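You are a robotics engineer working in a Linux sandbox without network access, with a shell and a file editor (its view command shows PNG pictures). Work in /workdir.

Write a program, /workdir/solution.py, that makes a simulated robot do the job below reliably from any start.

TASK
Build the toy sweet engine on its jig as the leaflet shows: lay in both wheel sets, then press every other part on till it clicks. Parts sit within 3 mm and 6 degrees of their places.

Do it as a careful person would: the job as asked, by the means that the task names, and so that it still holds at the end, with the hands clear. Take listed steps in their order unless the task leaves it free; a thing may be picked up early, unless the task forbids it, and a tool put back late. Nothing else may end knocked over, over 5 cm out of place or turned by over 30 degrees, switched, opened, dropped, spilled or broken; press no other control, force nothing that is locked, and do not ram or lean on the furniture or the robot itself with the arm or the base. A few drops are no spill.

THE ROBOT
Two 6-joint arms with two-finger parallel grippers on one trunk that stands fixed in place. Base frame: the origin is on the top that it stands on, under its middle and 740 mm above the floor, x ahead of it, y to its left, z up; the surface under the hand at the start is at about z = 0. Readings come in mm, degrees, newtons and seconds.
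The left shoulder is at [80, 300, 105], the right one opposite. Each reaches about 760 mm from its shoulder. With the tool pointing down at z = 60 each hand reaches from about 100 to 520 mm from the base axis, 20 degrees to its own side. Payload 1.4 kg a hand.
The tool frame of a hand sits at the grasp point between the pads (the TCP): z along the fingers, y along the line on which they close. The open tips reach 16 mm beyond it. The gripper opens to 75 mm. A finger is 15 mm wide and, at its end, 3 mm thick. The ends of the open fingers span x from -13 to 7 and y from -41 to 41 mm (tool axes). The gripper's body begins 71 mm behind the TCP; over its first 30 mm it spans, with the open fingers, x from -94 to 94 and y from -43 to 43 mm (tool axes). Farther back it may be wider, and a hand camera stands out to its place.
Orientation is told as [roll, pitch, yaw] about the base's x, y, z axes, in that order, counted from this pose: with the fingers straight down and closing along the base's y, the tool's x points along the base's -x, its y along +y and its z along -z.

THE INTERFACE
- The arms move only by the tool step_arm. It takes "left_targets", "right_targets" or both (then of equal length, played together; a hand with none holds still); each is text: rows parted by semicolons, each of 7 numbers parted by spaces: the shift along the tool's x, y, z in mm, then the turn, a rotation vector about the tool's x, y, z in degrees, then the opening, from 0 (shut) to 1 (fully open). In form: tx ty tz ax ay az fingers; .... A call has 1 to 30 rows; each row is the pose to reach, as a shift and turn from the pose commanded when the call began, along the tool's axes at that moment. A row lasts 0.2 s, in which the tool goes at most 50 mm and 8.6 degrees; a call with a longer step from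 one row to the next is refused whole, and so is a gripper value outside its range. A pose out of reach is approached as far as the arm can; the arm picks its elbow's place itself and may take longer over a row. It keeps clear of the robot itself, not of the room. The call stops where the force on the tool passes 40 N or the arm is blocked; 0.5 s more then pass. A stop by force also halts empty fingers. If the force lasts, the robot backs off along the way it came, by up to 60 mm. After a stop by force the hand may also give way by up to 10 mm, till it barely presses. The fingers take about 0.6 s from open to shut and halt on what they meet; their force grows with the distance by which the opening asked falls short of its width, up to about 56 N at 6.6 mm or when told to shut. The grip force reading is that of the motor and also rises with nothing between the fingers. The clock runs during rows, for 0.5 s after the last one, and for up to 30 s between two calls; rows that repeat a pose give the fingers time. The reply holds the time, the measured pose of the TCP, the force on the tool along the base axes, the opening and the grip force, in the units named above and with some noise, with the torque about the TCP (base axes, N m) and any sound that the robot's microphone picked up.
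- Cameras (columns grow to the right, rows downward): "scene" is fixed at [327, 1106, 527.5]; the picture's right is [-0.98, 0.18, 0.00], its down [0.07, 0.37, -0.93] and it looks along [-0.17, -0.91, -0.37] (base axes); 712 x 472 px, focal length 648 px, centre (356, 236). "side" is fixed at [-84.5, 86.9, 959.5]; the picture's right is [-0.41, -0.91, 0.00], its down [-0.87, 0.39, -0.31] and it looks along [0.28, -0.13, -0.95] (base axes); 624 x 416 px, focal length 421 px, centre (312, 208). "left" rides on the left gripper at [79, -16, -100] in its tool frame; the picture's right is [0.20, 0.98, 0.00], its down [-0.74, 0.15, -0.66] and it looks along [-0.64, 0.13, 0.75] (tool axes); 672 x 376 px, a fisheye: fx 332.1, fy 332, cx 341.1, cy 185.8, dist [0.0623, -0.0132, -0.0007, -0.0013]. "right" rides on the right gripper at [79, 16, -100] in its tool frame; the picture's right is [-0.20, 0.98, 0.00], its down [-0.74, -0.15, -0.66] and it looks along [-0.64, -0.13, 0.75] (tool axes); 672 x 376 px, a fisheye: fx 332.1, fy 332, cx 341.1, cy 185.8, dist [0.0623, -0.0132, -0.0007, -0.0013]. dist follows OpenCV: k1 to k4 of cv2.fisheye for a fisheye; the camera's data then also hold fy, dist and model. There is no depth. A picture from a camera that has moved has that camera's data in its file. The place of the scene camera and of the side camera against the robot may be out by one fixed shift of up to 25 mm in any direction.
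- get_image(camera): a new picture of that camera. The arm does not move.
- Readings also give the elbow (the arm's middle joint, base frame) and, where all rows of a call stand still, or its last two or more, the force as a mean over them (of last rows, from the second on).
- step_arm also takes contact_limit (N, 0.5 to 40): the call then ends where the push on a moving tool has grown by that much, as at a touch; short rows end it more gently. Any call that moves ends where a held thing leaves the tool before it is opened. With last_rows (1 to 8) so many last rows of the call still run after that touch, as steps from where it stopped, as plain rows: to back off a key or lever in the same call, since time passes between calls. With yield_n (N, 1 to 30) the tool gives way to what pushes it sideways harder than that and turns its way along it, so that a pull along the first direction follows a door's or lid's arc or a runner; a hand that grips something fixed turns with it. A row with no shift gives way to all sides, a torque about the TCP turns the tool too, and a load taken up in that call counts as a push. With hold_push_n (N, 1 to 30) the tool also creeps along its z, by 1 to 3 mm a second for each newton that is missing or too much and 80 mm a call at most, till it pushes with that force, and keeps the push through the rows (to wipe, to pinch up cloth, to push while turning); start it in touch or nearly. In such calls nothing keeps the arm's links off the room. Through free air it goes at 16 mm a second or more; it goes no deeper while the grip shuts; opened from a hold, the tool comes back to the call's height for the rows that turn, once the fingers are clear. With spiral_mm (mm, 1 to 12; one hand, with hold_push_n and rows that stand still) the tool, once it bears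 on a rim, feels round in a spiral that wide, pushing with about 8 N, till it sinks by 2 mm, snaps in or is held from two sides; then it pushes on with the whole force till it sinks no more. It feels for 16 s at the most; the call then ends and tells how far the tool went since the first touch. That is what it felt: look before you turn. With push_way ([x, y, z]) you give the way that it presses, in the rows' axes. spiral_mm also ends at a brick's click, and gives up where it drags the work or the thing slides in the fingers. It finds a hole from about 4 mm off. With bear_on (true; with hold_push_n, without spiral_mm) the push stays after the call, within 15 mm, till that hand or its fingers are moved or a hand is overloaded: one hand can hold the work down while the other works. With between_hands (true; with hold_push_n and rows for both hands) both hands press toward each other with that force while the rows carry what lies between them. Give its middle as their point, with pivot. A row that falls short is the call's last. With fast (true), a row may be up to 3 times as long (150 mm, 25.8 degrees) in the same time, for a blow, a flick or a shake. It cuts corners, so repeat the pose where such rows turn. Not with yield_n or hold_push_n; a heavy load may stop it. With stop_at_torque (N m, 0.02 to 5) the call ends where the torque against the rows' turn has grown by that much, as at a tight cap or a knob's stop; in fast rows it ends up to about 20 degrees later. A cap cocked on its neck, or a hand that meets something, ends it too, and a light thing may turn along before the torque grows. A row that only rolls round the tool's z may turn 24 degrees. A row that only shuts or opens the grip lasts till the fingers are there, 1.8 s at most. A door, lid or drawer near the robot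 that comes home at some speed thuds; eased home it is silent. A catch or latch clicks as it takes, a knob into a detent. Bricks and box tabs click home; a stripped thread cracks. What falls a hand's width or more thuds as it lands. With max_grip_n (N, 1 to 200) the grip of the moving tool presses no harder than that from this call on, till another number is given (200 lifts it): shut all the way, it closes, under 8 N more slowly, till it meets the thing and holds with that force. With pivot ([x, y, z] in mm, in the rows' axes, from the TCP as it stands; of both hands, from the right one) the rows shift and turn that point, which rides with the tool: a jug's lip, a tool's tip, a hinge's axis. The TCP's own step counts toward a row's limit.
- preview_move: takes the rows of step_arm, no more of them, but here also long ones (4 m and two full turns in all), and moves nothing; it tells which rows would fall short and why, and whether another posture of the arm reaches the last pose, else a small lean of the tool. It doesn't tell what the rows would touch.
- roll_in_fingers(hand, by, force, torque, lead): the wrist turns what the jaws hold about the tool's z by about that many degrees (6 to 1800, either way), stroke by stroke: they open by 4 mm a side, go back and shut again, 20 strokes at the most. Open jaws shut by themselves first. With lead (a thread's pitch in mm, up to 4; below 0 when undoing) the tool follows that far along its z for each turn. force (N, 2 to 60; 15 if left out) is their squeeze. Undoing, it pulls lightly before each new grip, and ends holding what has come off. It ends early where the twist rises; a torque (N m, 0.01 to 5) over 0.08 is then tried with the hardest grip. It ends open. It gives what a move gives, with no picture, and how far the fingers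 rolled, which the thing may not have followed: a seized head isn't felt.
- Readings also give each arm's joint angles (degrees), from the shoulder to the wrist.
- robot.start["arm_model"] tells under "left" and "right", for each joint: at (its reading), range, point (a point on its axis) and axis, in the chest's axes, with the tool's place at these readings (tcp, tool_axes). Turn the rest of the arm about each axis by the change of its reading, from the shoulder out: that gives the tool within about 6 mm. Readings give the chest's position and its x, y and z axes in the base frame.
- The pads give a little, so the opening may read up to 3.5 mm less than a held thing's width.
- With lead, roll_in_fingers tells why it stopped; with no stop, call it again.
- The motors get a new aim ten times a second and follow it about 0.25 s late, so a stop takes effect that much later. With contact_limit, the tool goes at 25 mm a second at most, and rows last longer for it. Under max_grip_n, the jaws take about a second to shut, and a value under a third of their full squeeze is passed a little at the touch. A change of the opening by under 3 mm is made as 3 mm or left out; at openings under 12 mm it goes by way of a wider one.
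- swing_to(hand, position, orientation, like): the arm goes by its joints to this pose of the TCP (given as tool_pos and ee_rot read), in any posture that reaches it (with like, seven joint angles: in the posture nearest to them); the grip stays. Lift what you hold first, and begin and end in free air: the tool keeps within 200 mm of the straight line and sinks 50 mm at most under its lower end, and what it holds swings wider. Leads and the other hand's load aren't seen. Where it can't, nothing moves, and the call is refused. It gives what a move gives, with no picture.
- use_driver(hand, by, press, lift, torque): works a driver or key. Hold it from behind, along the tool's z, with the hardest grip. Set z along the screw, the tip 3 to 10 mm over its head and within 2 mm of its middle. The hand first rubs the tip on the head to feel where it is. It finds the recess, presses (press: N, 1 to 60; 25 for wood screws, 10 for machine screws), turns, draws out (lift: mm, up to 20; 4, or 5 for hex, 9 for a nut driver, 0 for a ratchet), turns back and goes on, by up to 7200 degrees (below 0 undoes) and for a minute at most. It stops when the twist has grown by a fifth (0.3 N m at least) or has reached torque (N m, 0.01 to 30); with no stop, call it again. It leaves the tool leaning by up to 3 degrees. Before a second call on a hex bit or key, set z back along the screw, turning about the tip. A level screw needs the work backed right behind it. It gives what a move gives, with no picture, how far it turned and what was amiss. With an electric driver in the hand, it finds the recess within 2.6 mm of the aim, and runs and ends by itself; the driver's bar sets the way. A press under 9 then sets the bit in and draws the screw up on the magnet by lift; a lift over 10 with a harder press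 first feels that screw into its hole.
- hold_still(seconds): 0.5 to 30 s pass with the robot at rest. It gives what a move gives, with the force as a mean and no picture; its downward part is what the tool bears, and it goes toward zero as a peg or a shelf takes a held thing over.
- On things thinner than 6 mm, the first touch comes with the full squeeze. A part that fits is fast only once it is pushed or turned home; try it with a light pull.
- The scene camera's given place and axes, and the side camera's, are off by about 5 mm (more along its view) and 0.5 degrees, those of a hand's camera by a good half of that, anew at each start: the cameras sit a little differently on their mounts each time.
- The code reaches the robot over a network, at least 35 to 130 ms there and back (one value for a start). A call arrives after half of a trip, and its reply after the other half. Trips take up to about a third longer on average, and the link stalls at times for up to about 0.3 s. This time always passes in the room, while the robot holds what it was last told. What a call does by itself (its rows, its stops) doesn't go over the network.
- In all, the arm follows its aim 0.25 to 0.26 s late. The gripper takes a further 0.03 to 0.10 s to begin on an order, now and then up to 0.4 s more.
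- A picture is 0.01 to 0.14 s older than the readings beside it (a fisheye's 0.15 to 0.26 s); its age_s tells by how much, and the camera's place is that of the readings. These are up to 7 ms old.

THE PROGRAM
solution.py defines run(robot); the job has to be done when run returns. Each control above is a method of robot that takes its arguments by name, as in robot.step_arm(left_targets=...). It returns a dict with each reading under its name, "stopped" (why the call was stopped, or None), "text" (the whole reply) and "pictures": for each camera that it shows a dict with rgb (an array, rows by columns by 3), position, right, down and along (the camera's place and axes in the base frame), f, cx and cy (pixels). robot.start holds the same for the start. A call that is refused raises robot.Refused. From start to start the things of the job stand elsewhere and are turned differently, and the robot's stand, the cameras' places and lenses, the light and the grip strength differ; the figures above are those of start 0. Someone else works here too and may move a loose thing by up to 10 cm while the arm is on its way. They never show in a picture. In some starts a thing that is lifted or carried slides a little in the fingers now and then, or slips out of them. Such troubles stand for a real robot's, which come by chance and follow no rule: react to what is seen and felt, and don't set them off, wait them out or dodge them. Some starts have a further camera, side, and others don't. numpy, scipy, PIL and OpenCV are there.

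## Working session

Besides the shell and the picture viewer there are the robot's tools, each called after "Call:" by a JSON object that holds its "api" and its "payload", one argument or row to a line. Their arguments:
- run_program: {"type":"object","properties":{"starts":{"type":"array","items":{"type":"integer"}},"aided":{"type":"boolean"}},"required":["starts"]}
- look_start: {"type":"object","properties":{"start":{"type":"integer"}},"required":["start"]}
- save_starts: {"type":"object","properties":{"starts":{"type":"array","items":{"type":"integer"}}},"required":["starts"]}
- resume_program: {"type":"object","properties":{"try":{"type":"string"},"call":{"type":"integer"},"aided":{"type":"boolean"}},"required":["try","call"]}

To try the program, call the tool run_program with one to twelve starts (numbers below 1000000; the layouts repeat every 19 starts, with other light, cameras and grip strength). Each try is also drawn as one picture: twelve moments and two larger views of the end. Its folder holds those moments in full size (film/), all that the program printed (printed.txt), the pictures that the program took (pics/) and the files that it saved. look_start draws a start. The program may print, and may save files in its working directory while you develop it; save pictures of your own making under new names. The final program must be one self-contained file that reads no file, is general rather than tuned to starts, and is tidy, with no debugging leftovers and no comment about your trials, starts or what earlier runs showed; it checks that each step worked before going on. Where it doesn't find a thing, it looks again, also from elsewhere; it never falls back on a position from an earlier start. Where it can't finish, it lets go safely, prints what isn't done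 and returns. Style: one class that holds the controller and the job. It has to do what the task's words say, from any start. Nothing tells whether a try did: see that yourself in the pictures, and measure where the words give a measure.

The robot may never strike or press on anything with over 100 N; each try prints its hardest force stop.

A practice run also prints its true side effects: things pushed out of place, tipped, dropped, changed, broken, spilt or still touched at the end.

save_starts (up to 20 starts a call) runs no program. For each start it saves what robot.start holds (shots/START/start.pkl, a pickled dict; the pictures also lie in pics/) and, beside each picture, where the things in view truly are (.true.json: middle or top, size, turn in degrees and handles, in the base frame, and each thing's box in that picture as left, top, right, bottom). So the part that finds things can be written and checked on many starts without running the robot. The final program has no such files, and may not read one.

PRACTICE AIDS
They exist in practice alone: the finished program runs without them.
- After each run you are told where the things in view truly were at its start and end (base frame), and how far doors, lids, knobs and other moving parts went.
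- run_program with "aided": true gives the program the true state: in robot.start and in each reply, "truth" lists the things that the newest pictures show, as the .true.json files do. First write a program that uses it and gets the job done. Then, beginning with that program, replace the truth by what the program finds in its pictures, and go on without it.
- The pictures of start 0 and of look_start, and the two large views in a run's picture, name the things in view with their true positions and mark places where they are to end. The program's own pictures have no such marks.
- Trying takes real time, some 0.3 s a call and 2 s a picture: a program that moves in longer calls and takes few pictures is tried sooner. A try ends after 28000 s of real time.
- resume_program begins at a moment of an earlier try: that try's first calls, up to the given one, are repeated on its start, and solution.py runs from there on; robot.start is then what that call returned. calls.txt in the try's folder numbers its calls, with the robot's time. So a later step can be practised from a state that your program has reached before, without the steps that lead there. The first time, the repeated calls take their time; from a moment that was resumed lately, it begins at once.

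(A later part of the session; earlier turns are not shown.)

```bash
cd /workdir && cat src/e_belief.py src/f_motion.py
```

```text
# ---------------------------------------------------------------- the controller

# Spreads of a pose (three shifts, three turns), in the axes of what it rests on.
ANYWHERE = (25, 25, 0.3, 0.3, 0.3, 20)
NUDGED = (3, 3, 0.3, 0.3, 0.3, 6)
IN_THE_JIG = (0.5, 0.7, 0.3, 0.1, 0.1, 0.6)
JOSTLED = (0.2, 0.4, 0, 0, 0, 0.5)
IN_THE_SLOTS = (0.5, 0.7, 0.3, 0.3, 0.1, 2)
SEATED = (0.25, 0.25, 0.3, 0.3, 0.2, 0.3)
IN_THE_FINGERS = (0.3, 0.1, 0.3, 0.5, 1, 0.5)
SLID = (2.5, 0.2, 2.5, 1.5, 8, 1.5)
MODEL_ERROR = np.square([0.12, 0.12, 0.12, 0.15, 0.15, 0.15])
BELIEVED = 0.5
PULSE_SCATTER = np.array([0.06, 0.22, 0.22, 0.12, 0.18, 0.12])
REGRASP_COST = 4
GRIP = 30
PROBING_FORCE, PRESSING_FORCE = 8, 35
PEG_HEIGHT, SLOT_DEPTH = 6, 9
# Where to aim beside the seat, try by try, along and across the fingers.
SEARCH = [(0, 0), (0, 0), (1.2, 0), (-1.2, 0), (0, 1.2), (0, -1.2), (2.2, 0), (-2.2, 0)]


class EngineBuilder:
    """Keeps the estimate of arms and parts, moves the arms and does the job."""

    def __init__(self, robot):
        self.robot = robot
        ends = np.cumsum([36] * len(HANDS) + [6] * len(SHAPES))
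        self.block = {name: slice(end - (36 if name in HANDS else 6), end) for name, end in zip([*HANDS, *SHAPES], ends)}
        means, spreads = (np.concatenate(column) for column in zip(*ARM_ERRORS.values()))
        self.state = np.r_[means, means, np.zeros(6 * len(SHAPES))]
        self.covariance = np.diag(np.r_[spreads, spreads, np.ones(6 * len(SHAPES))] ** 2)
        self.things, self.arms, self.clicks = {}, {}, 0
        self.votes = np.zeros((3, len(VOXELS)), bool)
        for hand in HANDS:
            tool = self.tool_reading(robot.start, hand)
            q = backward(inv(shoulder(hand)) @ tool)
            self.arms[hand] = Record(q=q, aim=q, lag=np.zeros(6), opening=1.0, table=None, gap=robot.start[hand + "_finger_gap"],
                                     friction=np.c_[FRICTION, np.tile([0.16, 0, 0], (6, 1))], stiction=np.full(6, 0.15),
                                     friction_spread=np.tile(np.diag([0.2, 0.06, 0.05, 0.2]) ** 2, (6, 1, 1)), avoid=[],
                                     mount=inv(tool) @ camera_pose(robot.start["pictures"][hand]))

    # ------------------------------------------------------------ where things are

    @staticmethod
    def tool_reading(reply, hand):
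        roll, pitch, yaw = reply[hand + "_ee_rot"]
        return shift(*reply[hand + "_tool_pos"]) @ turn("z", yaw) @ turn("y", pitch) @ turn("x", roll) @ DOWN

    def errors(self, hand, state=None):
        values = (self.state if state is None else state)[..., self.block[hand]]
        return Record(**{name: values[..., 6 * k:6 * k + 6] for k, name in enumerate(ARM_ERRORS)})

    def tool(self, hand, state=None, q=None):
        """The tool's true pose at the present or at given joint readings."""
        arm, error = self.arms[hand], self.errors(hand, state)
        q = arm.q if q is None else q
        torque = gravity_torque(q) - GAIN * (arm.aim - arm.q)
        true = q + error.offset + error.flex * torque + error.play * arm.lag + error.wander
        return shoulder(hand) @ twist(error.stand) @ forward(true)

    def camera(self, hand, state=None):
        return self.tool(hand, state) @ self.arms[hand].mount @ twist(self.errors(hand, state).camera)

    def joints_for(self, hand, tool):
        """The joint readings at which the tool truly has a pose; for many poses, without the arm's flex."""
        error = self.errors(hand)
        q = backward(inv(shoulder(hand) @ twist(error.stand)) @ tool) - error.offset
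        if tool.ndim == 2:
            q = q - error.play * self.arms[hand].lag - error.wander
            q = q - error.flex * gravity_torque(q)
        return q

    def frame(self, name, state=None):
        """The pose of a thing, a hand, a finger (hand, side) or the table (None)."""
        state = self.state if state is None else state
        if name is None:
            return np.eye(4)
        if name in HANDS:
            return self.tool(name, state)
        if isinstance(name, tuple):
            return self.tool(name[0], state) @ shift(y=name[1] * self.arms[name[0]].gap / 2)
        thing = self.things[name]
        return self.frame(thing.parent, state) @ thing.anchor @ twist(state[..., self.block[name]]) @ thing.rest

    def place(self, name, parent, local, spread, face=0):
        """Starts the estimate of a thing afresh, at a pose relative to what it rests on."""
        anchor, block = shift(*carry(local, SHAPES[name].centre)), self.block[name]
        self.things[name] = Record(parent=parent, anchor=anchor, rest=inv(anchor) @ local, face=face, merit=BELIEVED, doubts=0)
        self.state[block], self.covariance[block], self.covariance[:, block] = 0, 0, 0
        self.loosen(name, spread)

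    def lose(self, name, near):
        """Keeps no more of a part than where to begin the search for it."""
        self.place(name, None, shift(*near[:2]), ANYWHERE)
        self.things[name].doubts = 1

    def loosen(self, name, spread):
        axis = np.r_[0, 0, 0, self.things[name].rest[:3, :3] @ SHAPES[name].axis]
        visible = np.eye(6) - np.outer(axis, axis)
        self.covariance[self.block[name], self.block[name]] += visible @ np.diag(np.square(spread)) @ visible

    def middle(self, name):
        return carry(self.frame(name), SHAPES[name].centre)

    def loose(self):
        return [name for name in PARTS if name in self.things and self.things[name].parent is None]

    def probes(self):
        """The state, followed by copies that each differ a little in one entry."""
        return self.state + 1e-3 * np.eye(len(self.state) + 1, len(self.state), -1)

    def hand_over(self, name, parent, spread):
        """Lets a thing ride on another parent from now on, keeping what is known of it."""
        probes, block, face = self.probes(), self.block[name], self.things[name].face
        local = inv(self.frame(parent, probes)) @ self.frame(name, probes)
        covariance = self.covariance.copy()
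        self.place(name, parent, local[0], spread, face)
        jacobian, thing = np.eye(len(self.state)), self.things[name]
        jacobian[block] = untwist(inv(thing.anchor) @ local[1:] @ inv(thing.rest)).T / 1e-3
        self.covariance = jacobian @ covariance @ jacobian.T
        self.loosen(name, spread)

    def note_joints(self, hand, q, passed=()):
        """Takes in new joint readings: the links trail in their play, and the small errors wander."""
        arm, first = self.arms[hand], self.block[hand].start + 6 * list(ARM_ERRORS).index("wander")
        link = arm.q + PLAY * arm.lag
        for motor in [*passed, q]:
            link = np.clip(link, motor - PLAY, motor + PLAY)
        lag, kept, block = (link - q) / PLAY, np.exp(-np.abs(q - arm.q) / 6), slice(first, first + 6)
        self.state[block] *= kept
        self.covariance[block] *= kept[:, None]
        self.covariance[:, block] *= kept
        fresh = np.square(ARM_ERRORS["wander"][1]) * (1 - kept ** 2) + (0.03 * (lag - arm.lag)) ** 2
        self.covariance[block, block] += np.diag(fresh)
        arm.q, arm.lag = q, lag

    # ------------------------------------------------------------ seeing

    def sight(self, hand, names):
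        """Things as (shape, pose in the hand's camera), and how their poses change with the state."""
        probes = self.probes()
        eye, items, rows = inv(self.camera(hand, probes)), [], []
        for name in names:
            model, poses = FINGERS[name[1]] if isinstance(name, tuple) else SHAPES[name], eye @ self.frame(name, probes)
            items.append((model, poses[0]))
            centred = poses @ shift(*model.centre)
            rows.append(untwist(inv(centred[0]) @ centred[1:]).T / 1e-3)
        return items, np.vstack(rows)

    def scenery(self, hand, without=()):
        """All that is known, as items in the hand's camera."""
        eye = inv(self.camera(hand))
        items = [(SHAPES[name], eye @ self.frame(name)) for name, thing in self.things.items()
                 if name not in without and not thing.doubts]
        items += [(FINGERS[side], eye @ self.frame((hand, side))) for side in BOTH if (hand, side) not in without]
        return items + [(RAIL, eye @ self.tool(hand))]

    def fit(self, view, names, reach=None, without=()):
        """Fits things to a picture without believing it yet."""
        items, jacobian = self.sight(view.hand, names)
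        spread = jacobian @ self.covariance @ jacobian.T + np.diag(np.tile(MODEL_ERROR, len(names)))
        if reach is None:
            sizes = np.sqrt(np.diag(spread)).reshape(-1, 2, 3).max(2)
            reach = max(2.5 * view.lens["f"] * (size[0] + np.radians(size[1]) * model.radius) / norm(carry(pose, model.centre))
                        for size, (model, pose) in zip(sizes, items))
        others = self.scenery(view.hand, [*names, *without])
        expected, (items, fits) = items, align(view, items, others, spread, reach)
        for k, ((model, pose), fit) in enumerate(zip(items, fits)):
            patch = window_round(view, carry(pose, model.centre), 1.15 * model.radius)
            explained, borne_out, fit.shown = overlap(patch, items[k], cast(items[:k] + items[k + 1:] + others, patch.rays))
            fit.pose, fit.merit, fit.presence = pose, explained * np.sqrt(fit.found), borne_out * np.sqrt(fit.found)
            fit.good = fit.presence > 0.42 and fit.length > 8
            apart, own = untwist(shift(*-model.centre) @ inv(expected[k][1]) @ pose @ shift(*model.centre)), slice(6 * k, 6 * k + 6)
            fit.surprise = apart @ np.linalg.solve(np.eye(6) + fit.information @ spread[own, own], fit.information @ apart)
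        return dict(zip(names, fits))

    def absorb(self, hand, fits):
        """The filter's update with fitted poses."""
        prior, noise = self.state.copy(), np.diag(np.tile(MODEL_ERROR, len(fits)))
        information = block_diag(*[fit.information for fit in fits.values()])
        gradient = np.concatenate([fit.gradient for fit in fits.values()])
        for _ in range(3):
            items, jacobian = self.sight(hand, list(fits))
            apart = np.concatenate([untwist(shift(*-model.centre) @ inv(fit.pose) @ pose @ shift(*model.centre))
                                    for fit, (model, pose) in zip(fits.values(), items)]) + jacobian @ (prior - self.state)
            spread = jacobian @ self.covariance @ jacobian.T + noise
            gain = self.covariance @ jacobian.T @ inv(np.eye(len(noise)) + information @ spread)
            self.state = prior + gain @ (gradient - information @ apart)
        self.covariance -= gain @ information @ jacobian @ self.covariance
        self.covariance = (self.covariance + self.covariance.T) / 2

    def allow_slide(self, view, name):
        """Frees the estimate of a held part if the picture shows that it has moved in the fingers."""
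        fast, covariance = self.fit(view, [name])[name], self.covariance.copy()
        self.loosen(name, SLID)
        slid = self.fit(view, [name])[name]
        if not slid.good or slid.merit < fast.merit + (-0.03 if fast.surprise > 20 else 0.1):
            self.covariance = covariance

    def track(self, view):
        """Updates the known things in view; gives the fits of all that were tried."""
        eye, names = inv(self.camera(view.hand)), []
        for name in self.things:
            middle = carry(eye @ self.frame(name), SHAPES[name].centre)
            distance = norm(middle)
            margin = view.lens["f"] * SHAPES[name].radius / distance * 0.6
            if distance < 520 and middle[2] > 0 and np.all(np.abs(project(view.lens, middle) - view.size / 2) < view.size / 2 + margin):
                names.append(name)
        if not names:
            return {}
        for name in self.held(view.hand):
            self.allow_slide(view, name)
        fits = self.fit(view, names)
        good = [name for name, fit in fits.items() if fit.good]
        if good:
            self.absorb(view.hand, fits if len(good) == len(names) else self.fit(view, good))
        for name, fit in fits.items():
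            thing = self.things[name]
            if fit.shown > 0.55 and fit.length > 12:
                thing.doubts = 0 if fit.good else thing.doubts + 1
                thing.merit += 0.5 * (fit.merit - thing.merit)
        return fits

    def guess(self, name, face, pose):
        """Assumes a thing at a pose on the table; the jig brings the chassis along."""
        self.place(name, None, pose, ANYWHERE, face)
        if name == "jig":
            self.place("chassis", "jig", np.eye(4), IN_THE_JIG)
        return [name, "chassis"] if name == "jig" else [name]

    def spot(self, view, name, tracked, around=None):
        """Searches a picture for a thing, and believes a find that fits better than the present estimate."""
        kind, camera, own = KINDS[name], self.camera(view.hand), [name, "chassis"] if name == "jig" else [name]
        others = self.scenery(view.hand, own)
        hidden = silhouettes(view, [item for item in others if item[0] is not JIG], 3)
        saved, best = (self.state, self.covariance, self.things), None
        for direction in colour_seeds(view, camera, kind, hidden):
            if around is not None and norm(on_level(camera, direction, 10)[:2] - around[:2]) > 150:
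                continue
            candidates = rough_poses(view, camera, kind, direction, others)
            for rough, face, pose in candidates:
                if rough < max(0.35, 0.75 * candidates[0][0]):
                    break
                self.state, self.covariance, self.things = (copy.copy(entry) for entry in saved)
                fits = self.fit(view, self.guess(name, face, pose), 14 if kind.shape.radius > 50 else 8)
                merit = np.mean([fit.merit for fit in fits.values()])
                if fits[name].shown > 0.6 and merit > BELIEVED and (best is None or merit > best.merit):
                    best = Record(merit=merit, face=face, pose=pose, fits=fits)
        self.state, self.covariance, self.things = saved
        if best is None:
            return
        old = self.things.get(name)
        if old is not None:
            fit = tracked.get(name)
            if best.merit < (fit.merit if fit is not None and fit.shown > 0.55 else min(old.merit, 0.68) * (old.doubts == 0)) + 0.04:
                return
        if old is None or old.parent is not None or not self.recognise(view, name, best):
            self.guess(name, best.face, best.pose)
            self.absorb(view.hand, best.fits)
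        self.things[name].merit, self.things[name].doubts = best.merit, 0
        tracked.update(best.fits)
        for other in self.loose():
            if other != name and norm(self.middle(other) - self.middle(name)) < 14:
                del self.things[other]

    def recognise(self, view, name, find):
        """Takes a find as a sighting of the unmoved thing if the present uncertainty allows that."""
        (item,), jacobian = self.sight(view.hand, [name])
        spread = jacobian @ self.covariance @ jacobian.T + np.diag([1.0, 1, 1, 9, 9, 9])
        centre = shift(*SHAPES[name].centre)
        for symmetry in symmetries(KINDS[name], self.frame(name)):
            apart = untwist(inv(item[1] @ symmetry @ centre) @ find.fits[name].pose @ centre)
            if find.face == self.things[name].face and apart @ inv(spread) @ apart < 20:
                self.things[name].rest = self.things[name].rest @ symmetry
                self.absorb(view.hand, find.fits)
                return True
        return False

    def look(self, hand, wanted=(), around=None, fingers=False):
        """Takes a picture with a hand's camera, follows the known things and searches for the wanted ones.
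        A search round a place also minds other parts that may have been moved there."""
        arm, picture = self.arms[hand], self.robot.get_image(camera=hand)["pictures"][hand]
        self.note_joints(hand, backward(inv(shoulder(hand)) @ camera_pose(picture) @ inv(arm.mount)))
        view = prepare(picture, arm.table)
        view.hand, arm.table = hand, view.table
        if fingers:
            self.absorb(hand, self.fit(view, [(hand, side) for side in BOTH]))
        view.fits = self.track(view)
        for name in wanted:
            self.spot(view, name, view.fits, around)
        for name in [] if around is None else self.loose():
            unseen = name in self.things and name not in wanted and not self.shows(view, name)
            if unseen and norm(self.middle(name) - around) < 200:
                self.spot(view, name, view.fits, self.middle(name))
        return view

    @staticmethod
    def shows(view, name):
        return name in view.fits and view.fits[name].good

    def carve(self, view):
        """Space through which the bare table shows is free; other unexplained pixels speak for an obstacle."""
        points = carry(inv(self.camera(view.hand)), VOXELS)
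        rows = np.flatnonzero(points[:, 2] > 20)
        pixels = np.rint(project(view.lens, points[rows])).astype(int)
        inside = (pixels >= 0).all(1) & (pixels < view.size).all(1)
        rows, (u, v) = rows[inside], pixels[inside].T
        scenery, size = self.scenery(view.hand), 5 * view.lens["f"] / norm(points[rows], axis=1)
        own, known = silhouettes(view, scenery[-3:], 12), silhouettes(view, scenery[:-3], 10)
        bare = (view.labels == TABLE) & ~own
        depth = [cv2.distanceTransform(mask.astype(np.uint8), cv2.DIST_L2, 3)[v, u] for mask in (bare, bare | known, bare | known | own)]
        self.votes[:, rows] |= [depth[0] > size, (depth[1] > size) & ~own[v, u], depth[2] < size]

    def walls(self):
        return WALL_HEIGHT * beyond(self.votes[0, ::len(VOXEL_LEVELS)].reshape(FLOOR.shape[:2]))

    def free_space(self, without=()):
        """The ceilings over all that stands on the table, but for the named and the held things."""
        free, explained, blocked = self.votes.reshape(3, *FLOOR.shape[:2], -1)
        free = free | (explained & ~blocked)
        heights = np.where(free.any(2), VOXEL_LEVELS[free.argmax(2)] - 3, VOXEL_LEVELS[-1]).astype(np.float32)
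        x, y = FLOOR[..., 0], FLOOR[..., 1]
        heights[(x < 90) | ((x < 150) & (np.abs(np.abs(y) - 300) < 130)) | (np.hypot(x, y) < 125)] = 0
        heights *= binary_opening(heights > 0, np.ones((2, 2)))
        leaflet = np.cumprod(heights[::-1] > 0, 0)[::-1]
        heights = np.where(leaflet, np.minimum(heights, 10 * LEAFLET_SLOPE * leaflet.cumsum(0)), heights)
        solids = [carry(self.frame(name), corners) for name, thing in self.things.items()
                  if name not in without and thing.parent not in HANDS for corners in SHAPES[name].solids]
        return ceilings(np.maximum(heights, self.walls()), OWN_BODY + solids)

    # ------------------------------------------------------------ moving

    def rows(self, hand, aims):
        """Rows that take the commanded pose through joint postures."""
        arm = self.arms[hand]
        steps = untwist(inv(forward(arm.aim)) @ forward(np.array(aims)))
        for before, step in zip(steps[:, 3:], steps[1:, 3:]):
            if norm(step - before) > 180:
                step *= 1 - 360 / norm(step)
        return ";".join(" ".join(f"{value:.3f}" for value in (*step, arm.opening)) for step in steps)

    @staticmethod
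    def subdivide(start, postures, length, angle):
        """Postures along straight lines in joint space, no farther apart than given."""
        path = []
        for q in postures:
            step = untwist(inv(forward(start)) @ forward(start + (q - start) * 0.05)) * 20
            count = int(max(norm(step[:3]) / length, norm(step[3:]) / angle)) + 1
            path += list(start + (q - start) * (np.arange(count)[:, None] + 1) / count)
            start = q
        return path

    def drag(self, hand, q, way=0):
        """How far ahead the joints must be commanded to move one way (1), the other (-1) or to rest (0)."""
        return (drag_terms(q, way) * self.arms[hand].friction).sum(1)

    def send(self, hand, aims, **options):
        """Commands postures, one row each, and takes in the readings. Gives whether all rows were done."""
        arm, aims = self.arms[hand], self.subdivide(self.arms[hand].aim, aims, 36, 7)
        while aims:
            batch, aims = aims[:25], aims[25:]
            reply = self.robot.step_arm(**{hand + "_targets": self.rows(hand, batch)}, **options)
            q, passed = backward(inv(shoulder(hand)) @ self.tool_reading(reply, hand)), [arm.q]
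            cut_short = bool(reply["stopped"]) or any("reach" in key for key in reply)
            for aim in batch:
                passed.append(np.clip(passed[-1], aim - FRICTION, aim + FRICTION))
            wide = np.ptp(passed, axis=0) > 1
            self.note_joints(hand, q, [] if cut_short else [np.where(wide, p + q - passed[-1], q) for p in passed[1:]])
            arm.aim, arm.gap, arm.force = q if cut_short else batch[-1], reply[hand + "_finger_gap"], reply[hand + "_force"]
            self.clicks += "snap" in str(reply.get("heard"))
            if cut_short:
                self.recover_command(hand, reply)
                return False
        return True

    def recover_command(self, hand, reply):
        """A stop leaves the commanded pose uncertain; this makes it the pose of the reply."""
        with suppress(self.robot.Refused):
            self.robot.swing_to(hand=hand, position=reply[hand + "_tool_pos"], orientation=reply[hand + "_ee_rot"],
                                like=reply[hand + "_joint angles"])

    def glide(self, hand, postures, speed=30):
        """Moves through postures at so many mm a row, each joint commanded ahead by its drag, and learns that drag."""
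        arm = self.arms[hand]
        path = np.array(self.subdivide(arm.q, postures, speed, speed / 5))
        way, run, aims = np.zeros(6), np.zeros(6), []
        for q, step in zip(path, np.diff(path, axis=0, prepend=[arm.q])):
            way, run = np.clip(way + step / 0.12, -1, 1), np.where(run * step < 0, 0, run) + step
            aims.append(q + self.drag(hand, q, way))
        if not self.send(hand, aims + aims[-1:]):
            return False
        terms, surprise = drag_terms(arm.q, way), np.clip(path[-1] - arm.q, -0.8, 0.8)
        for joint in np.flatnonzero(np.abs(run) > 1.2):
            spread = arm.friction_spread[joint]
            gain = spread @ terms[joint] / (terms[joint] @ spread @ terms[joint] + 0.2 ** 2)
            arm.friction[joint] += gain * surprise[joint]
            spread += np.diag([0.02, 0, 0, 0.02]) ** 2 - np.outer(gain, terms[joint] @ spread)
        return True

    def relax(self, hand):
        """Takes all push off a hand without moving it."""
        arm = self.arms[hand]
        self.send(hand, self.subdivide(arm.aim, [arm.q + self.drag(hand, arm.q)], 10, 2))

    def set_gap(self, hand, gap, **options):
        self.arms[hand].opening = float(np.clip(gap / 75, 0, 1))
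        self.send(hand, [self.arms[hand].aim] * 2, **options)

    def allowed(self, hand, postures):
        """Whether the robot would follow these postures; it knows its own body best."""
        path = self.subdivide(self.arms[hand].aim, postures, 50, 12)
        path = [path[k] for k in np.unique(np.linspace(0, len(path) - 1, 28).round().astype(int))]
        try:
            return "fall short" not in self.robot.preview_move(**{hand + "_targets": self.rows(hand, path)})["text"]
        except self.robot.Refused:
            return False

    def held(self, hand):
        return [name for name, thing in self.things.items() if thing.parent == hand]

    def travel(self, hand, goal, space=None, then=()):
        """Goes to a posture over everything on the table; the postures to follow must be allowed too."""
        arm, error = self.arms[hand], self.errors(hand)
        space, stand = space or self.free_space(), shoulder(hand) @ twist(error.stand)
        points = np.vstack([*hand_points(max(arm.gap, 75 * arm.opening)),
                            *[carry(inv(self.tool(hand)) @ self.frame(name), SHAPES[name].points[::25]) for name in self.held(hand)]])
        ends, routes = np.array([arm.q, goal]), []
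        heights = (stand @ forward(ends))[:, 2, 3]
        for level, inward in [(level, inward) for level in (0, 70, 100, 135, 175, 230) for inward in (0, 70)]:
            vias = raised(ends, np.maximum(level - heights, 0), inward * (norm(forward(ends)[:, :2, 3], axis=1) > 270))
            route = [*vias.clip(JOINT_LOW + 1, JOINT_HIGH - 1), goal]
            _, wrists, _, poses = stand @ links(np.array(self.subdivide(arm.q, route, 12, 4)) + error.offset)
            hazard = (crowding(space, poses, points, BODY_MARGINS) + crowding(space, wrists, WRIST, BODY_MARGINS)
                      + 1000 * (carry(poses, points)[..., 2].min(1) < 5))
            away = np.min([norm(poses[:, :2, 3] - poses[k, :2, 3], axis=1) for k in (0, -1)], 0) > 12
            routes.append((np.where(away, hazard, np.minimum(hazard, 3)).sum() + 0.12 * len(poses), route))
        for cost, route in sorted(routes, key=lambda entry: entry[0])[:3]:
            if cost < 1000 and self.allowed(hand, [*route, *then]):
                return self.glide(hand, route)
        return False

    def park(self, hand):
        """Folds an arm away. It is left commanded to where it is, as a stop of the other arm would leave it."""
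        arm = self.arms[hand]
        if np.abs(arm.q - PARKED[hand]).max() > 6 and not self.travel(hand, PARKED[hand]):
            self.glide(hand, [raised(arm.q, np.array(120.0), 40).clip(JOINT_LOW + 1, JOINT_HIGH - 1), PARKED[hand]], 20)
        if np.abs(arm.aim - arm.q).max() > 0.25:
            self.send(hand, [arm.q])

    def settle(self, hand, target, weights, tolerance, tries=6):
        """Brings the tool to target(), error weighted in the table's axes, with short pulses on as few joints as will do.
        Gives the number of pulses."""
        arm, boost = self.arms[hand], np.zeros((3, 6))
        for attempt in range(tries + 1):
            tool, goal = self.tool(hand), target()
            level = shift(*goal[:3, 3])
            error = untwist(inv(level) @ goal @ inv(tool) @ level) * weights
            if norm(error) < tolerance or attempt == tries:
                break
            jacobian = np.array([untwist(inv(level) @ self.tool(hand, q=arm.q + step) @ inv(tool) @ level)
                                 for step in 0.01 * np.eye(6)]).T / 0.01 * np.array(weights)[:, None]
            scatter = (norm(jacobian, axis=0) * PULSE_SCATTER) ** 2
            options = []
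            for chosen in lattice(*[(0, 1)] * 6)[1:]:
                step = np.linalg.solve((jacobian * chosen).T @ (jacobian * chosen) + 0.01 * np.eye(6), (jacobian * chosen).T @ error)
                options.append((norm(error - jacobian @ step) ** 2 + scatter @ chosen, step))
            step = min(options, key=lambda entry: entry[0])[1]
            way = np.sign(step.round(2)).astype(int)
            step[0] += self.errors(hand).play[0] * (arm.lag[0] + way[0]) * abs(way[0])
            goal, extra = arm.q + step, way * (arm.stiction + boost[way, range(6)])
            self.send(hand, [goal + self.drag(hand, goal, way) + extra] * 2 + [goal + self.drag(hand, goal)])
            short = np.clip((goal - arm.q) * way, -0.4, 0.4)
            boost[way, range(6)] += np.where(short > 0.7 * np.abs(step), 0.12, 0.5 * short)
            arm.stiction += 0.1 * short
        return attempt
```

```bash
cd /workdir && cat src/g_plan.py src/d_space.py src/a_geometry.py
```

```text
    # ------------------------------------------------------------ planning

    def pose_costs(self, hand, tools, space, gap, stroke=0):
        """What it costs to have the tool at these poses, by the room for the hand and for the joints."""
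        q = self.joints_for(hand, tools)
        room, costs = slack(q), np.full(len(tools), np.inf)
        rows = np.flatnonzero((room > 4) & (norm(forward(q)[:, :2, 3], axis=1) > 85))
        fingers, body = hand_points(gap, stroke)
        costs[rows] = (2 * np.exp((4 - room[rows]) / 5) + crowding(space, tools[rows], fingers, FINGER_MARGINS)
                       + crowding(space, tools[rows], body, BODY_MARGINS)
                       + crowding(space, shoulder(hand) @ links(q[rows])[1], WRIST, BODY_MARGINS))
        return np.where(costs < 1000, costs, np.inf)

    def staging_spots(self, radius, space):
        """Places on the table where a part has room, the roomiest first and none close to another."""
        spots = lattice(np.arange(130, 421, 10), np.arange(-520, 361, 10))
        bare = (space[FINGER_MARGINS[0]] < 0).astype(np.uint8)
        room = MAP_CELL * cv2.distanceTransform(bare, cv2.DIST_L2, 3)[tuple(map_cells(spots).T)]
        chosen = []
        for k in np.argsort(-room):
            if room[k] > radius + 12 and all(norm(spots[k] - spots[j]) > 42 for j in chosen):
                chosen.append(k)
        return spots[chosen], 0.75 * np.exp((radius + 12 - room[chosen]) / 15)

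    def plan(self, name, aside=False, without=()):
        """The first move of the cheapest way to the seat: a hand, a hold, and where that takes the part.

        Each hold is a node; holds are linked by the poses on the table at which one leaves the part and
        another takes it. With aside, any roomy place will do."""
        kind, thing, space = PARTS[name], self.things[name], self.free_space([name, *without])
        holds, start, at_seat = holds_of(kind), self.frame(name), self.free_space([name, kind.base, *without])
        faces = sorted({0, thing.face} | ({1} if kind.faces[thing.face][2, 2] < -0.9 else set()))
        rests = {face: [setting_down(kind, kind.faces[face], hold) for hold in holds] for face in faces}

        def costs(hand, poses, hold, space=space):
            tools = poses @ hold.pose
            result = self.pose_costs(hand, tools, space, hold.gap, hold.gap - hold.width)
            for bad, penalty in self.arms[hand].avoid:
                result += penalty * ((norm(tools[:, :3, 3] - bad[:3, 3], axis=1) < 30) & (tools[:, :3, 0] @ bad[:3, 0] > 0.97))
            return result

        nodes = [(hand, k) for hand in HANDS for k in range(len(holds))]
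        starts, seats = start @ symmetries(kind, start), self.frame(kind.base) @ kind.seat @ symmetries(kind, np.eye(4))
        taking, finishing = np.full((len(nodes), len(starts)), np.inf), np.full((len(nodes), len(seats)), np.inf)
        for row, (hand, k) in enumerate(nodes):
            rest, tilt = rests[thing.face][k], tilt_of(holds[k].pose)
            if rest and not rest.lean:
                taking[row] = rest.cost + 0.5 * holds[k].rank + costs(hand, starts, holds[k])
            if tilt < 31 and holds[k].rank < kind.seating_grips and not aside:
                finishing[row] = 0.08 * tilt + holds[k].rank + costs(hand, seats, holds[k], at_seat)
        onward, goals = finishing.min(1), [(None, seats[k]) for k in finishing.argmin(1)]
        if (taking.min(1) + onward).min() > REGRASP_COST:
            spots, crowded = self.staging_spots(kind.shape.radius, self.free_space() if aside else space)
            crowded += norm(spots - start[:2, 3], axis=1) / 1000
            places = (shift(*spots.T)[:, None] @ turn("z", np.arange(0, 360, 15))).reshape(-1, 4, 4)
            stages = {face: np.full((len(nodes), len(places)), np.inf, np.float32) for face in faces}
            for face in faces:
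                for row, (hand, k) in enumerate(nodes):
                    turning = sum(rests[other][k] is not None for other in faces) > 1
                    if rests[face][k] and (turning or k % 3 == 0 or np.isfinite(onward[row])):
                        stages[face][row] = (rests[face][k].cost + np.repeat(crowded, 24)
                                             + costs(hand, places @ rests[face][k].pose, holds[k]))
            for face in faces * 4:
                level = np.array([rests[face][k] is not None and not rests[face][k].lean for _, k in nodes])
                remaining = (stages[face][level] + onward[level, None]).min(0, initial=np.inf)
                order = len(symmetries(kind, kind.faces[face]))
                remaining = np.tile(remaining.reshape(len(spots), order, 24 // order).min(1), order).ravel()
                totals = stages[face] + (0 if aside else remaining) + REGRASP_COST
                for row in np.flatnonzero(totals.min(1, initial=np.inf) < onward):
                    best = totals[row].argmin()
                    onward[row], goals[row] = totals[row, best], (face, places[best] @ rests[face][nodes[row][1]].pose)
        totals = taking + onward[:, None]
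        if not np.isfinite(totals.min()):
            return None
        row, variant = np.unravel_index(totals.argmin(), totals.shape)
        thing.rest = thing.rest @ inv(start) @ starts[variant]
        (hand, k), (face, pose) = nodes[row], goals[row]
        return Record(name=name, hand=hand, hold=holds[k], face=face, pose=pose, cost=totals.min())

    def choose(self, name, aside=False):
        """The best move that the robot's check against its own body lets pass."""
        for _ in range(25):
            move = self.plan(name, aside)
            if move is None or move.cost > 50:
                break
            self.park(OTHER[move.hand])
            for tool in (self.frame(name) @ move.hold.pose, move.pose @ move.hold.pose):
                q = self.joints_for(move.hand, tool)
                if not self.allowed(move.hand, [PARKED[move.hand] * (0, 1, 1, 1, 1, 1), raised(q, np.array(60.0)), q]):
                    self.arms[move.hand].avoid.append((tool, 50))
                    break
            else:
                return move
        return None

    def viewpoints(self, hand, target, distance, space):
        """Postures that show a point well, each with its cost and the camera's bearing."""
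        mount = self.arms[hand].mount
        sight = np.array([-np.sin(np.radians(24)), -mount[1, 3] / distance, np.cos(np.radians(24))])
        yaw, pitch, roll = lattice(np.arange(0, 360, 15), (-30, -15, 0, 15), (-25, 0, 25)).T
        tools = shift(*target) @ turn("z", yaw) @ turn("y", pitch) @ turn("x", roll) @ DOWN @ shift(*-(mount[:3, 3] + distance * sight))
        costs = self.pose_costs(hand, tools, space, 75) + 0.02 * tilt_of(tools) + crowding(space, tools, hand_points(75)[0], BODY_MARGINS)
        return self.joints_for(hand, tools), costs, yaw

    def inspect(self, hand, target, count, wanted=(), distance=200, until=lambda view: False):
        """Looks at a point from several sides; gives the views."""
        self.park(OTHER[hand])
        space, views = self.free_space(), []
        postures, costs, bearings = self.viewpoints(hand, target, distance, space)
        costs += 0.004 * np.abs(postures - self.arms[hand].q).max(1)
        for _ in range(count + 2):
            best = costs.argmin()
            if len(views) == count or costs[best] > 100 or (views and until(views[-1])):
                break
            if self.travel(hand, postures[best], space):
                views.append(self.look(hand, wanted, target))
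                self.carve(views[-1])
            costs += 4 * np.exp(-((bearings - bearings[best] + 180) % 360 - 180) ** 2 / 50 ** 2)
        return views

    def survey(self):
        """Sweeps both cameras over the table from high up, finds the parts and maps what else stands there.
        An arm swings outward only as far as it has seen the table go on."""
        sweeps = []
        for hand in HANDS:
            arm, side, azimuth, steps = self.arms[hand], SIDE[hand], -85, (25, 15)
            self.park(OTHER[hand])
            self.park(hand)
            arm.opening = 0.1
            while azimuth < 95:
                postures = np.array([[side * (azimuth + step), -12, 97, 84, side * 27, -side * 88] for step in steps])
                space, (_, wrists, _, tools) = ceilings(self.walls(), []), shoulder(hand) @ links(postures)
                roomy = crowding(space, wrists, WRIST, BODY_MARGINS) + crowding(space, tools, hand_points(75)[1], BODY_MARGINS) < 1
                if not roomy.any():
                    break
                posture = postures[roomy.argmax()]
                azimuth = side * posture[0]
                if self.allowed(hand, [posture]):
                    if not self.glide(hand, [posture]):
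                        break
                    wanted = [name for name in KINDS if name not in self.things or self.things[name].parent is None]
                    sweeps.append((self.look(hand, sorted(wanted, key=lambda name: name in self.things)), copy.copy(arm)))
                    self.carve(sweeps[-1][0])
            self.glide(hand, [PARKED[hand]])
        return sweeps

    def map_table(self, sweeps):
        """Carves the free space anew from earlier pictures, with the calibration as it now stands."""
        arms, self.votes[:] = dict(self.arms), False
        for view, arm in sweeps:
            self.arms[view.hand] = arm
            self.carve(view)
        self.arms = arms

# ---------------------------------------------------------------- free space and holds

MAP_CORNER, MAP_CELL, MAP_SIZE = np.array([-160.0, -720.0]), 2.0, (420, 720)
VOXEL_LEVELS = np.r_[3, 10:100:10, 100:281:20]
VOXELS = lattice(MAP_CORNER[0] + 5 + 10 * np.arange(MAP_SIZE[0] // 5), MAP_CORNER[1] + 5 + 10 * np.arange(MAP_SIZE[1] // 5), VOXEL_LEVELS)
# The robot's own mast and the feet of its arms, with their heights.
OWN_BODY = [disc(BLACK, "z", (0, 0), 50, (0, 60))[1], disc(BLACK, "z", (0, 0), 32, (0, 140))[1], lattice((-160, -25), (-20, 20), (0, 900)),
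            *[disc(BLACK, "z", (60, 300 * s), 40, (0, 140))[1] for s in BOTH],
            *[lattice((20, 100), (198 * s, 402 * s), (0, 8)) for s in BOTH]]
LEAFLET_SLOPE, WALL_HEIGHT = 2.3, 900
FLOOR = VOXELS[::len(VOXEL_LEVELS), :2].reshape(MAP_SIZE[0] // 5, MAP_SIZE[1] // 5, 2)
WRIST = lattice((-45, 45), (-45, 45), (-45, 45))
FINGER_MARGINS, BODY_MARGINS = (2, 4, 8, 14), (6, 12, 20, 32)
CROWDING = np.array([1000, 3, 1, 0.3, 0])


def map_cells(points):
    return ((points[..., :2] - MAP_CORNER) / MAP_CELL).astype(int).clip(0, np.array(MAP_SIZE) - 1)


def ceilings(heights, solids):
    """For each margin, the height above which a point keeps that margin from everything on the table."""
    heights = np.kron(heights, np.ones((5, 5))).astype(np.float32)
    for corners in sorted(solids, key=lambda c: c[:, 2].max()):
        layer = np.zeros_like(heights)
        outline_cells = np.rint(((corners[:, 1::-1] - MAP_CORNER[::-1]) / MAP_CELL - 0.5) * 16).astype(np.int32)
        cv2.fillConvexPoly(layer, cv2.convexHull(outline_cells), float(corners[:, 2].max()), shift=4)
        heights = np.maximum(heights, layer)
    heights[heights <= 0] = -100
    grown, reached = {}, 0
    for margin in sorted(FINGER_MARGINS + BODY_MARGINS):
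        size = 2 * round((margin - reached) / MAP_CELL) + 1
        heights, reached = cv2.dilate(heights, cv2.getStructuringElement(cv2.MORPH_ELLIPSE, (size, size))), margin
        grown[margin] = heights + margin
    return grown


def beyond(seen):
    """The cells past the table's two ends as far as it has been seen; a wall may stand there, a little askew."""
    patches, _ = label(binary_opening(seen, np.ones((2, 2))))
    table = FLOOR[(patches > 0) & (np.bincount(patches.ravel())[patches] > 150)]
    outside = np.abs(FLOOR[..., 1]) > 710
    for angle, side in lattice(np.radians(range(-15, 16, 3)), BOTH):
        outward = np.array([np.sin(angle), side * np.cos(angle)])
        outside |= FLOOR @ outward > np.max(table @ outward, initial=0)
    return outside & (np.abs(FLOOR[..., 1]) > 440)


def crowding(space, poses, points, margins):
    """What it costs to have these points of the hand so near to other things."""
    costs = []
    for start in range(0, len(poses), 4000):
        placed = carry(poses[start:start + 4000], points)
        cells = map_cells(placed)
        cells = cells[..., 0] * MAP_SIZE[1] + cells[..., 1]
        costs.append(CROWDING[sum((placed[..., 2] > space[margin].take(cells)).all(1) for margin in margins)])
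    return np.concatenate(costs) if costs else np.zeros(0)


def holds_of(kind):
    """All ways to hold a part: the tool's pose in the part's frame, the width held and the opening for it."""
    holds = []
    for rank, (axis, width, point, depth) in enumerate(kind.grips):
        across = shift(*point) @ {"x": turn("z", 90), "y": np.eye(4), "z": turn("x", 90)}[axis]
        for yaw, tilt in lattice((0, 180), range(-180, 180, 5)):
            pose = across @ turn("z", yaw) @ turn("y", tilt) @ DOWN @ shift(-1, 0, depth - 16)
            holds.append(Record(pose=pose, width=width, gap=min(width + 16, 75), rank=rank))
    return holds


def tilt_of(tool):
    return np.degrees(np.arccos(np.clip(-tool[..., 2, 2], -1, 1)))


def setting_down(kind, face, hold):
    """The part's pose when a hold leaves it on a face, how far it then leans, and the cost of being so near the table."""
    tool = face @ hold.pose
    if abs(tool[2, 1]) > 0.2 or tilt_of(tool) > 62:
        return None
    fingers, body = hand_points(hold.gap)
    for lean in (0, 4, 8, 12):
        pose = tool @ turn("y", lean * np.sign(-tool[2, 0])) @ inv(hold.pose)
        pose = shift(*-carry(pose, kind.shape.centre)[:2], -carry(pose, kind.shape.corners)[:, 2].min()) @ pose
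        room = carry(pose @ hold.pose, body)[:, 2].min()
        if room > 8 and carry(pose @ hold.pose, fingers)[:, 2].min() > 1.2:
            return Record(pose=pose, lean=lean, cost=0.15 * lean + 0.1 * max(0, 18 - room) + 0.01 * tilt_of(tool))
    return None


def symmetries(kind, pose):
    """Turns of a part that change nothing about how it stands."""
    return turn("z", np.arange(0, 360, 360 // kind.order) if abs(pose[2, 2]) > 0.95 else np.zeros(1))


"""Builds the toy sweet engine on its jig.

The hand cameras fit edge models of the parts to their pictures. One Kalman filter turns these fits into
the poses of the parts and into a calibration of both arms. A planner takes each part to its seat, by way
of the table where it has to be stood up, turned or passed to the other arm.

Units are mm, degrees and newtons. Poses are 4 x 4 matrices; the table is the plane z = 0.
"""
import copy
from contextlib import suppress
from types import SimpleNamespace as Record

import cv2
import numpy as np
from numpy.linalg import inv, norm
from scipy.linalg import block_diag
from scipy.ndimage import binary_opening, label
from scipy.spatial import ConvexHull
from scipy.spatial.transform import Rotation


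# ---------------------------------------------------------------- poses

def shift(x=0.0, y=0.0, z=0.0):
    x, y, z = np.broadcast_arrays(x, y, z)
    pose = np.zeros(x.shape + (4, 4)) + np.eye(4)
    pose[..., 0, 3], pose[..., 1, 3], pose[..., 2, 3] = x, y, z
    return pose


def turn(axis, degrees):
    angle, i, j = np.radians(degrees), ("xyz".index(axis) + 1) % 3, ("xyz".index(axis) + 2) % 3
    pose = np.zeros(np.shape(angle) + (4, 4)) + np.eye(4)
    pose[..., i, i] = pose[..., j, j] = np.cos(angle)
    pose[..., j, i], pose[..., i, j] = np.sin(angle), -np.sin(angle)
    return pose


def twist(step):
    """The pose made of a shift and a rotation vector."""
    step = np.asarray(step, float)
    pose = shift(step[..., 0], step[..., 1], step[..., 2])
    rotation = Rotation.from_rotvec(np.radians(step[..., 3:].reshape(-1, 3)))
    pose[..., :3, :3] = rotation.as_matrix().reshape(step.shape[:-1] + (3, 3))
    return pose


def untwist(pose):
    vector = Rotation.from_matrix(pose[..., :3, :3].reshape(-1, 3, 3)).as_rotvec(degrees=True)
    return np.concatenate([pose[..., :3, 3], vector.reshape(pose.shape[:-2] + (3,))], -1)


def carry(pose, points):
    """Points as seen from outside the pose; many poses give one set of points each."""
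    origin = pose[:3, 3] if pose.ndim == 2 else pose[..., None, :3, 3]
    return points @ np.swapaxes(pose[..., :3, :3], -1, -2) + origin


def lattice(*axes):
    return np.stack(np.meshgrid(*axes, indexing="ij"), -1).reshape(-1, len(axes)).astype(float)


# ---------------------------------------------------------------- the arms

HANDS = ("left", "right")
SIDE = {"left": 1, "right": -1}
OTHER = {"left": "right", "right": "left"}
PARKED = {hand: np.array([20.0 * SIDE[hand], -25, 85, 85, 0, 0]) for hand in HANDS}
UPPER_ARM, FOREARM, ELBOW_BEND, WRIST_DROP = 264.0, 252.24, 13.76, 74.0
DOWN = turn("y", 180)
GRIPPER = DOWN @ shift(44, 0, 166.3)
JOINT_LOW = np.array([-140, -60, 28, -88, -88, -118.0])
JOINT_HIGH = np.array([140, 110, 168, 88, 88, 118.0])
GAIN = np.array([1.4, 1.4, 1.4, 0.175, 0.175, 0.175])  # N m for each degree that a joint trails its command
FRICTION = np.array([0.45, 0.45, 0.45, 0.8, 0.8, 0.8])
PLAY = np.array([0.17, 1.5, 1.5, 1.5, 1.5, 2])  # half the travel over which a joint's play changes sides

# What may be wrong with an arm's readings: six numbers each, as prior mean and spread.
ARM_ERRORS = {
    "offset": (np.zeros(6), [0.6, 0.6, 0.6, 2.5, 2.5, 2.5]),
    "flex": ([0, 0.05, 0.05, 0.9, 1.2, 0], [0.001, 0.05, 0.08, 0.5, 0.6, 0.3]),
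    "play": ([0.17, 0, 0, 0.1, 0.1, 0.3], [0.06, 0.03, 0.03, 0.1, 0.1, 0.2]),
    "wander": (np.zeros(6), [0.06, 0.06, 0.06, 0.2, 0.2, 0.3]),
    "stand": ([0, 0, 0, 0, -0.3, 0], [5, 5, 5, 0.6, 0.6, 0.001]),
    "camera": (np.zeros(6), [3, 3, 4, 0.3, 0.3, 0.3]),
}


def shoulder(hand):
    return shift(60, 300 * SIDE[hand], 105)


def links(q):
    """Frames of the elbow, the two wrist pivots and the tool, seen from the shoulder."""
    elbow = turn("z", q[..., 0]) @ shift(20) @ turn("y", q[..., 1]) @ shift(z=UPPER_ARM)
    pitch = elbow @ turn("y", q[..., 2] - ELBOW_BEND) @ shift(z=FOREARM)
    roll = pitch @ turn("y", q[..., 3] + ELBOW_BEND - 180) @ shift(z=-WRIST_DROP)
    return elbow, pitch, roll, roll @ turn("x", -q[..., 4]) @ turn("z", -q[..., 5]) @ GRIPPER


def forward(q):
    return links(q)[-1]


def backward(tool):
    """Joint angles for a tool pose seen from the shoulder; out of reach gives a straight elbow."""
    wrist = tool @ inv(GRIPPER)
    x, y, z = np.moveaxis(wrist[..., :3, 3], -1, 0)
    azimuth = np.arctan2(y, x)
    m = turn("z", -np.degrees(azimuth)) @ wrist
    pitch = np.arctan2(m[..., 0, 2], m[..., 2, 2])
    out, up = np.hypot(x, y) - 20 + WRIST_DROP * np.sin(pitch), z + WRIST_DROP * np.cos(pitch)
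    bend = np.arccos(np.clip((out ** 2 + up ** 2 - UPPER_ARM ** 2 - FOREARM ** 2) / (2 * UPPER_ARM * FOREARM), -1, 1))
    lean = np.arctan2(out, up) - np.arctan2(FOREARM * np.sin(bend), UPPER_ARM + FOREARM * np.cos(bend))
    bend = bend + np.radians(ELBOW_BEND)
    return np.degrees(np.stack([azimuth, lean, bend, (pitch - lean - bend + 2 * np.pi) % (2 * np.pi) - np.pi,
                                np.arcsin(np.clip(m[..., 1, 2], -1, 1)), -np.arctan2(m[..., 1, 0], m[..., 1, 1])], -1))


def slack(q):
    """How far the joints are from their nearest limit."""
    return np.minimum(q - JOINT_LOW, JOINT_HIGH - q).min(-1)


def shoulder_step(q, depth):
    """The turn of the shoulder that lowers the tool by so much."""
    return np.degrees(depth / (norm(forward(q)[..., :2, 3], axis=-1) - 20))[..., None] * np.eye(6)[1]


def softness(q):
    """How many mm the tool gives way for each newton that pushes it up."""
    heights = forward(q + 0.01 * np.eye(7, 6, -1))[:, 2, 3]
    return np.degrees((((heights[1:] - heights[0]) / 0.01) ** 2 / GAIN).sum()) / 1000


def raised(q, height, inward=0.0):
    """The posture with the tool higher up; it keeps its orientation as far as the wrist allows."""
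    tool = forward(q)
    back = -inward * tool[..., :2, 3] / norm(tool[..., :2, 3], axis=-1, keepdims=True)
    upright = backward(shift(back[..., 0], back[..., 1], height) @ tool)
    upright[..., 2] = np.maximum(upright[..., 2], np.minimum(q[..., 2], JOINT_LOW[2] + 2))
    swung = q - shoulder_step(q, height)
    share = np.clip((np.maximum(q[..., 3], 84) - q[..., 3]) / np.maximum(upright[..., 3] - q[..., 3], 1e-6), 0, 1)
    share = np.where(upright[..., 3] <= 84, 1, share)
    return swung + share[..., None] * (upright - swung)


def gravity_torque(q):
    elbow, pitch, roll, tool = links(q + 0.01 * np.eye(7, 6, -1))
    heights = [frame[:, 2, 3] for frame in (elbow, pitch, roll, tool @ shift(-35, 0, -85))]
    energy = np.array([1.2, 0.72, 0.62, 0.75]) @ heights * 9.81e-3
    return (energy[0] - energy[1:]) / np.radians(0.01)


def drag_terms(q, way):
    """What a joint's trailing is made of: plain friction, friction under load, sag and a constant."""
    load = gravity_torque(q) / GAIN
    return np.stack(np.broadcast_arrays(way, way * np.abs(load), load, 1), -1)


def hand_points(gap, stroke=0):
    """Points on the fingers, and points on the rest of the hand, in the tool frame.
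    With a stroke, the fingers fill the room that they cross in closing by so much."""
    levels = [(16, -4.5, 0, 3), (11, -9.5, 0, 3.8), (6, -14, 0, 4.6), (-2, -21, 0.3, 6), (-11, -29.5, 0.7, 7.6),
              (-23, -40, 1.4, 12.5), (-35, -50, 2.1, 17.5)]
    fingers = [(x, side * (gap / 2 + y), z) for z, back, inner, outer in levels for side in (-1, 1)
               for x in np.linspace(back, 6.4, 3) for y in (inner - stroke / 2, outer)]
    rail = lattice([-62, -28, 7], [-gap / 2 - 23, 0, gap / 2 + 23], [-50])
    body = lattice([-94, -45, 10], [-43, -15, 15, 43], [-68, -95])
    camera = lattice([50, 94], [-40, 0, 40], [-80, -115])
    motors = lattice([-80, -8], [-36, 36], [-140, -190])
    return np.array(fingers), np.vstack([rail, body, camera, motors])
```

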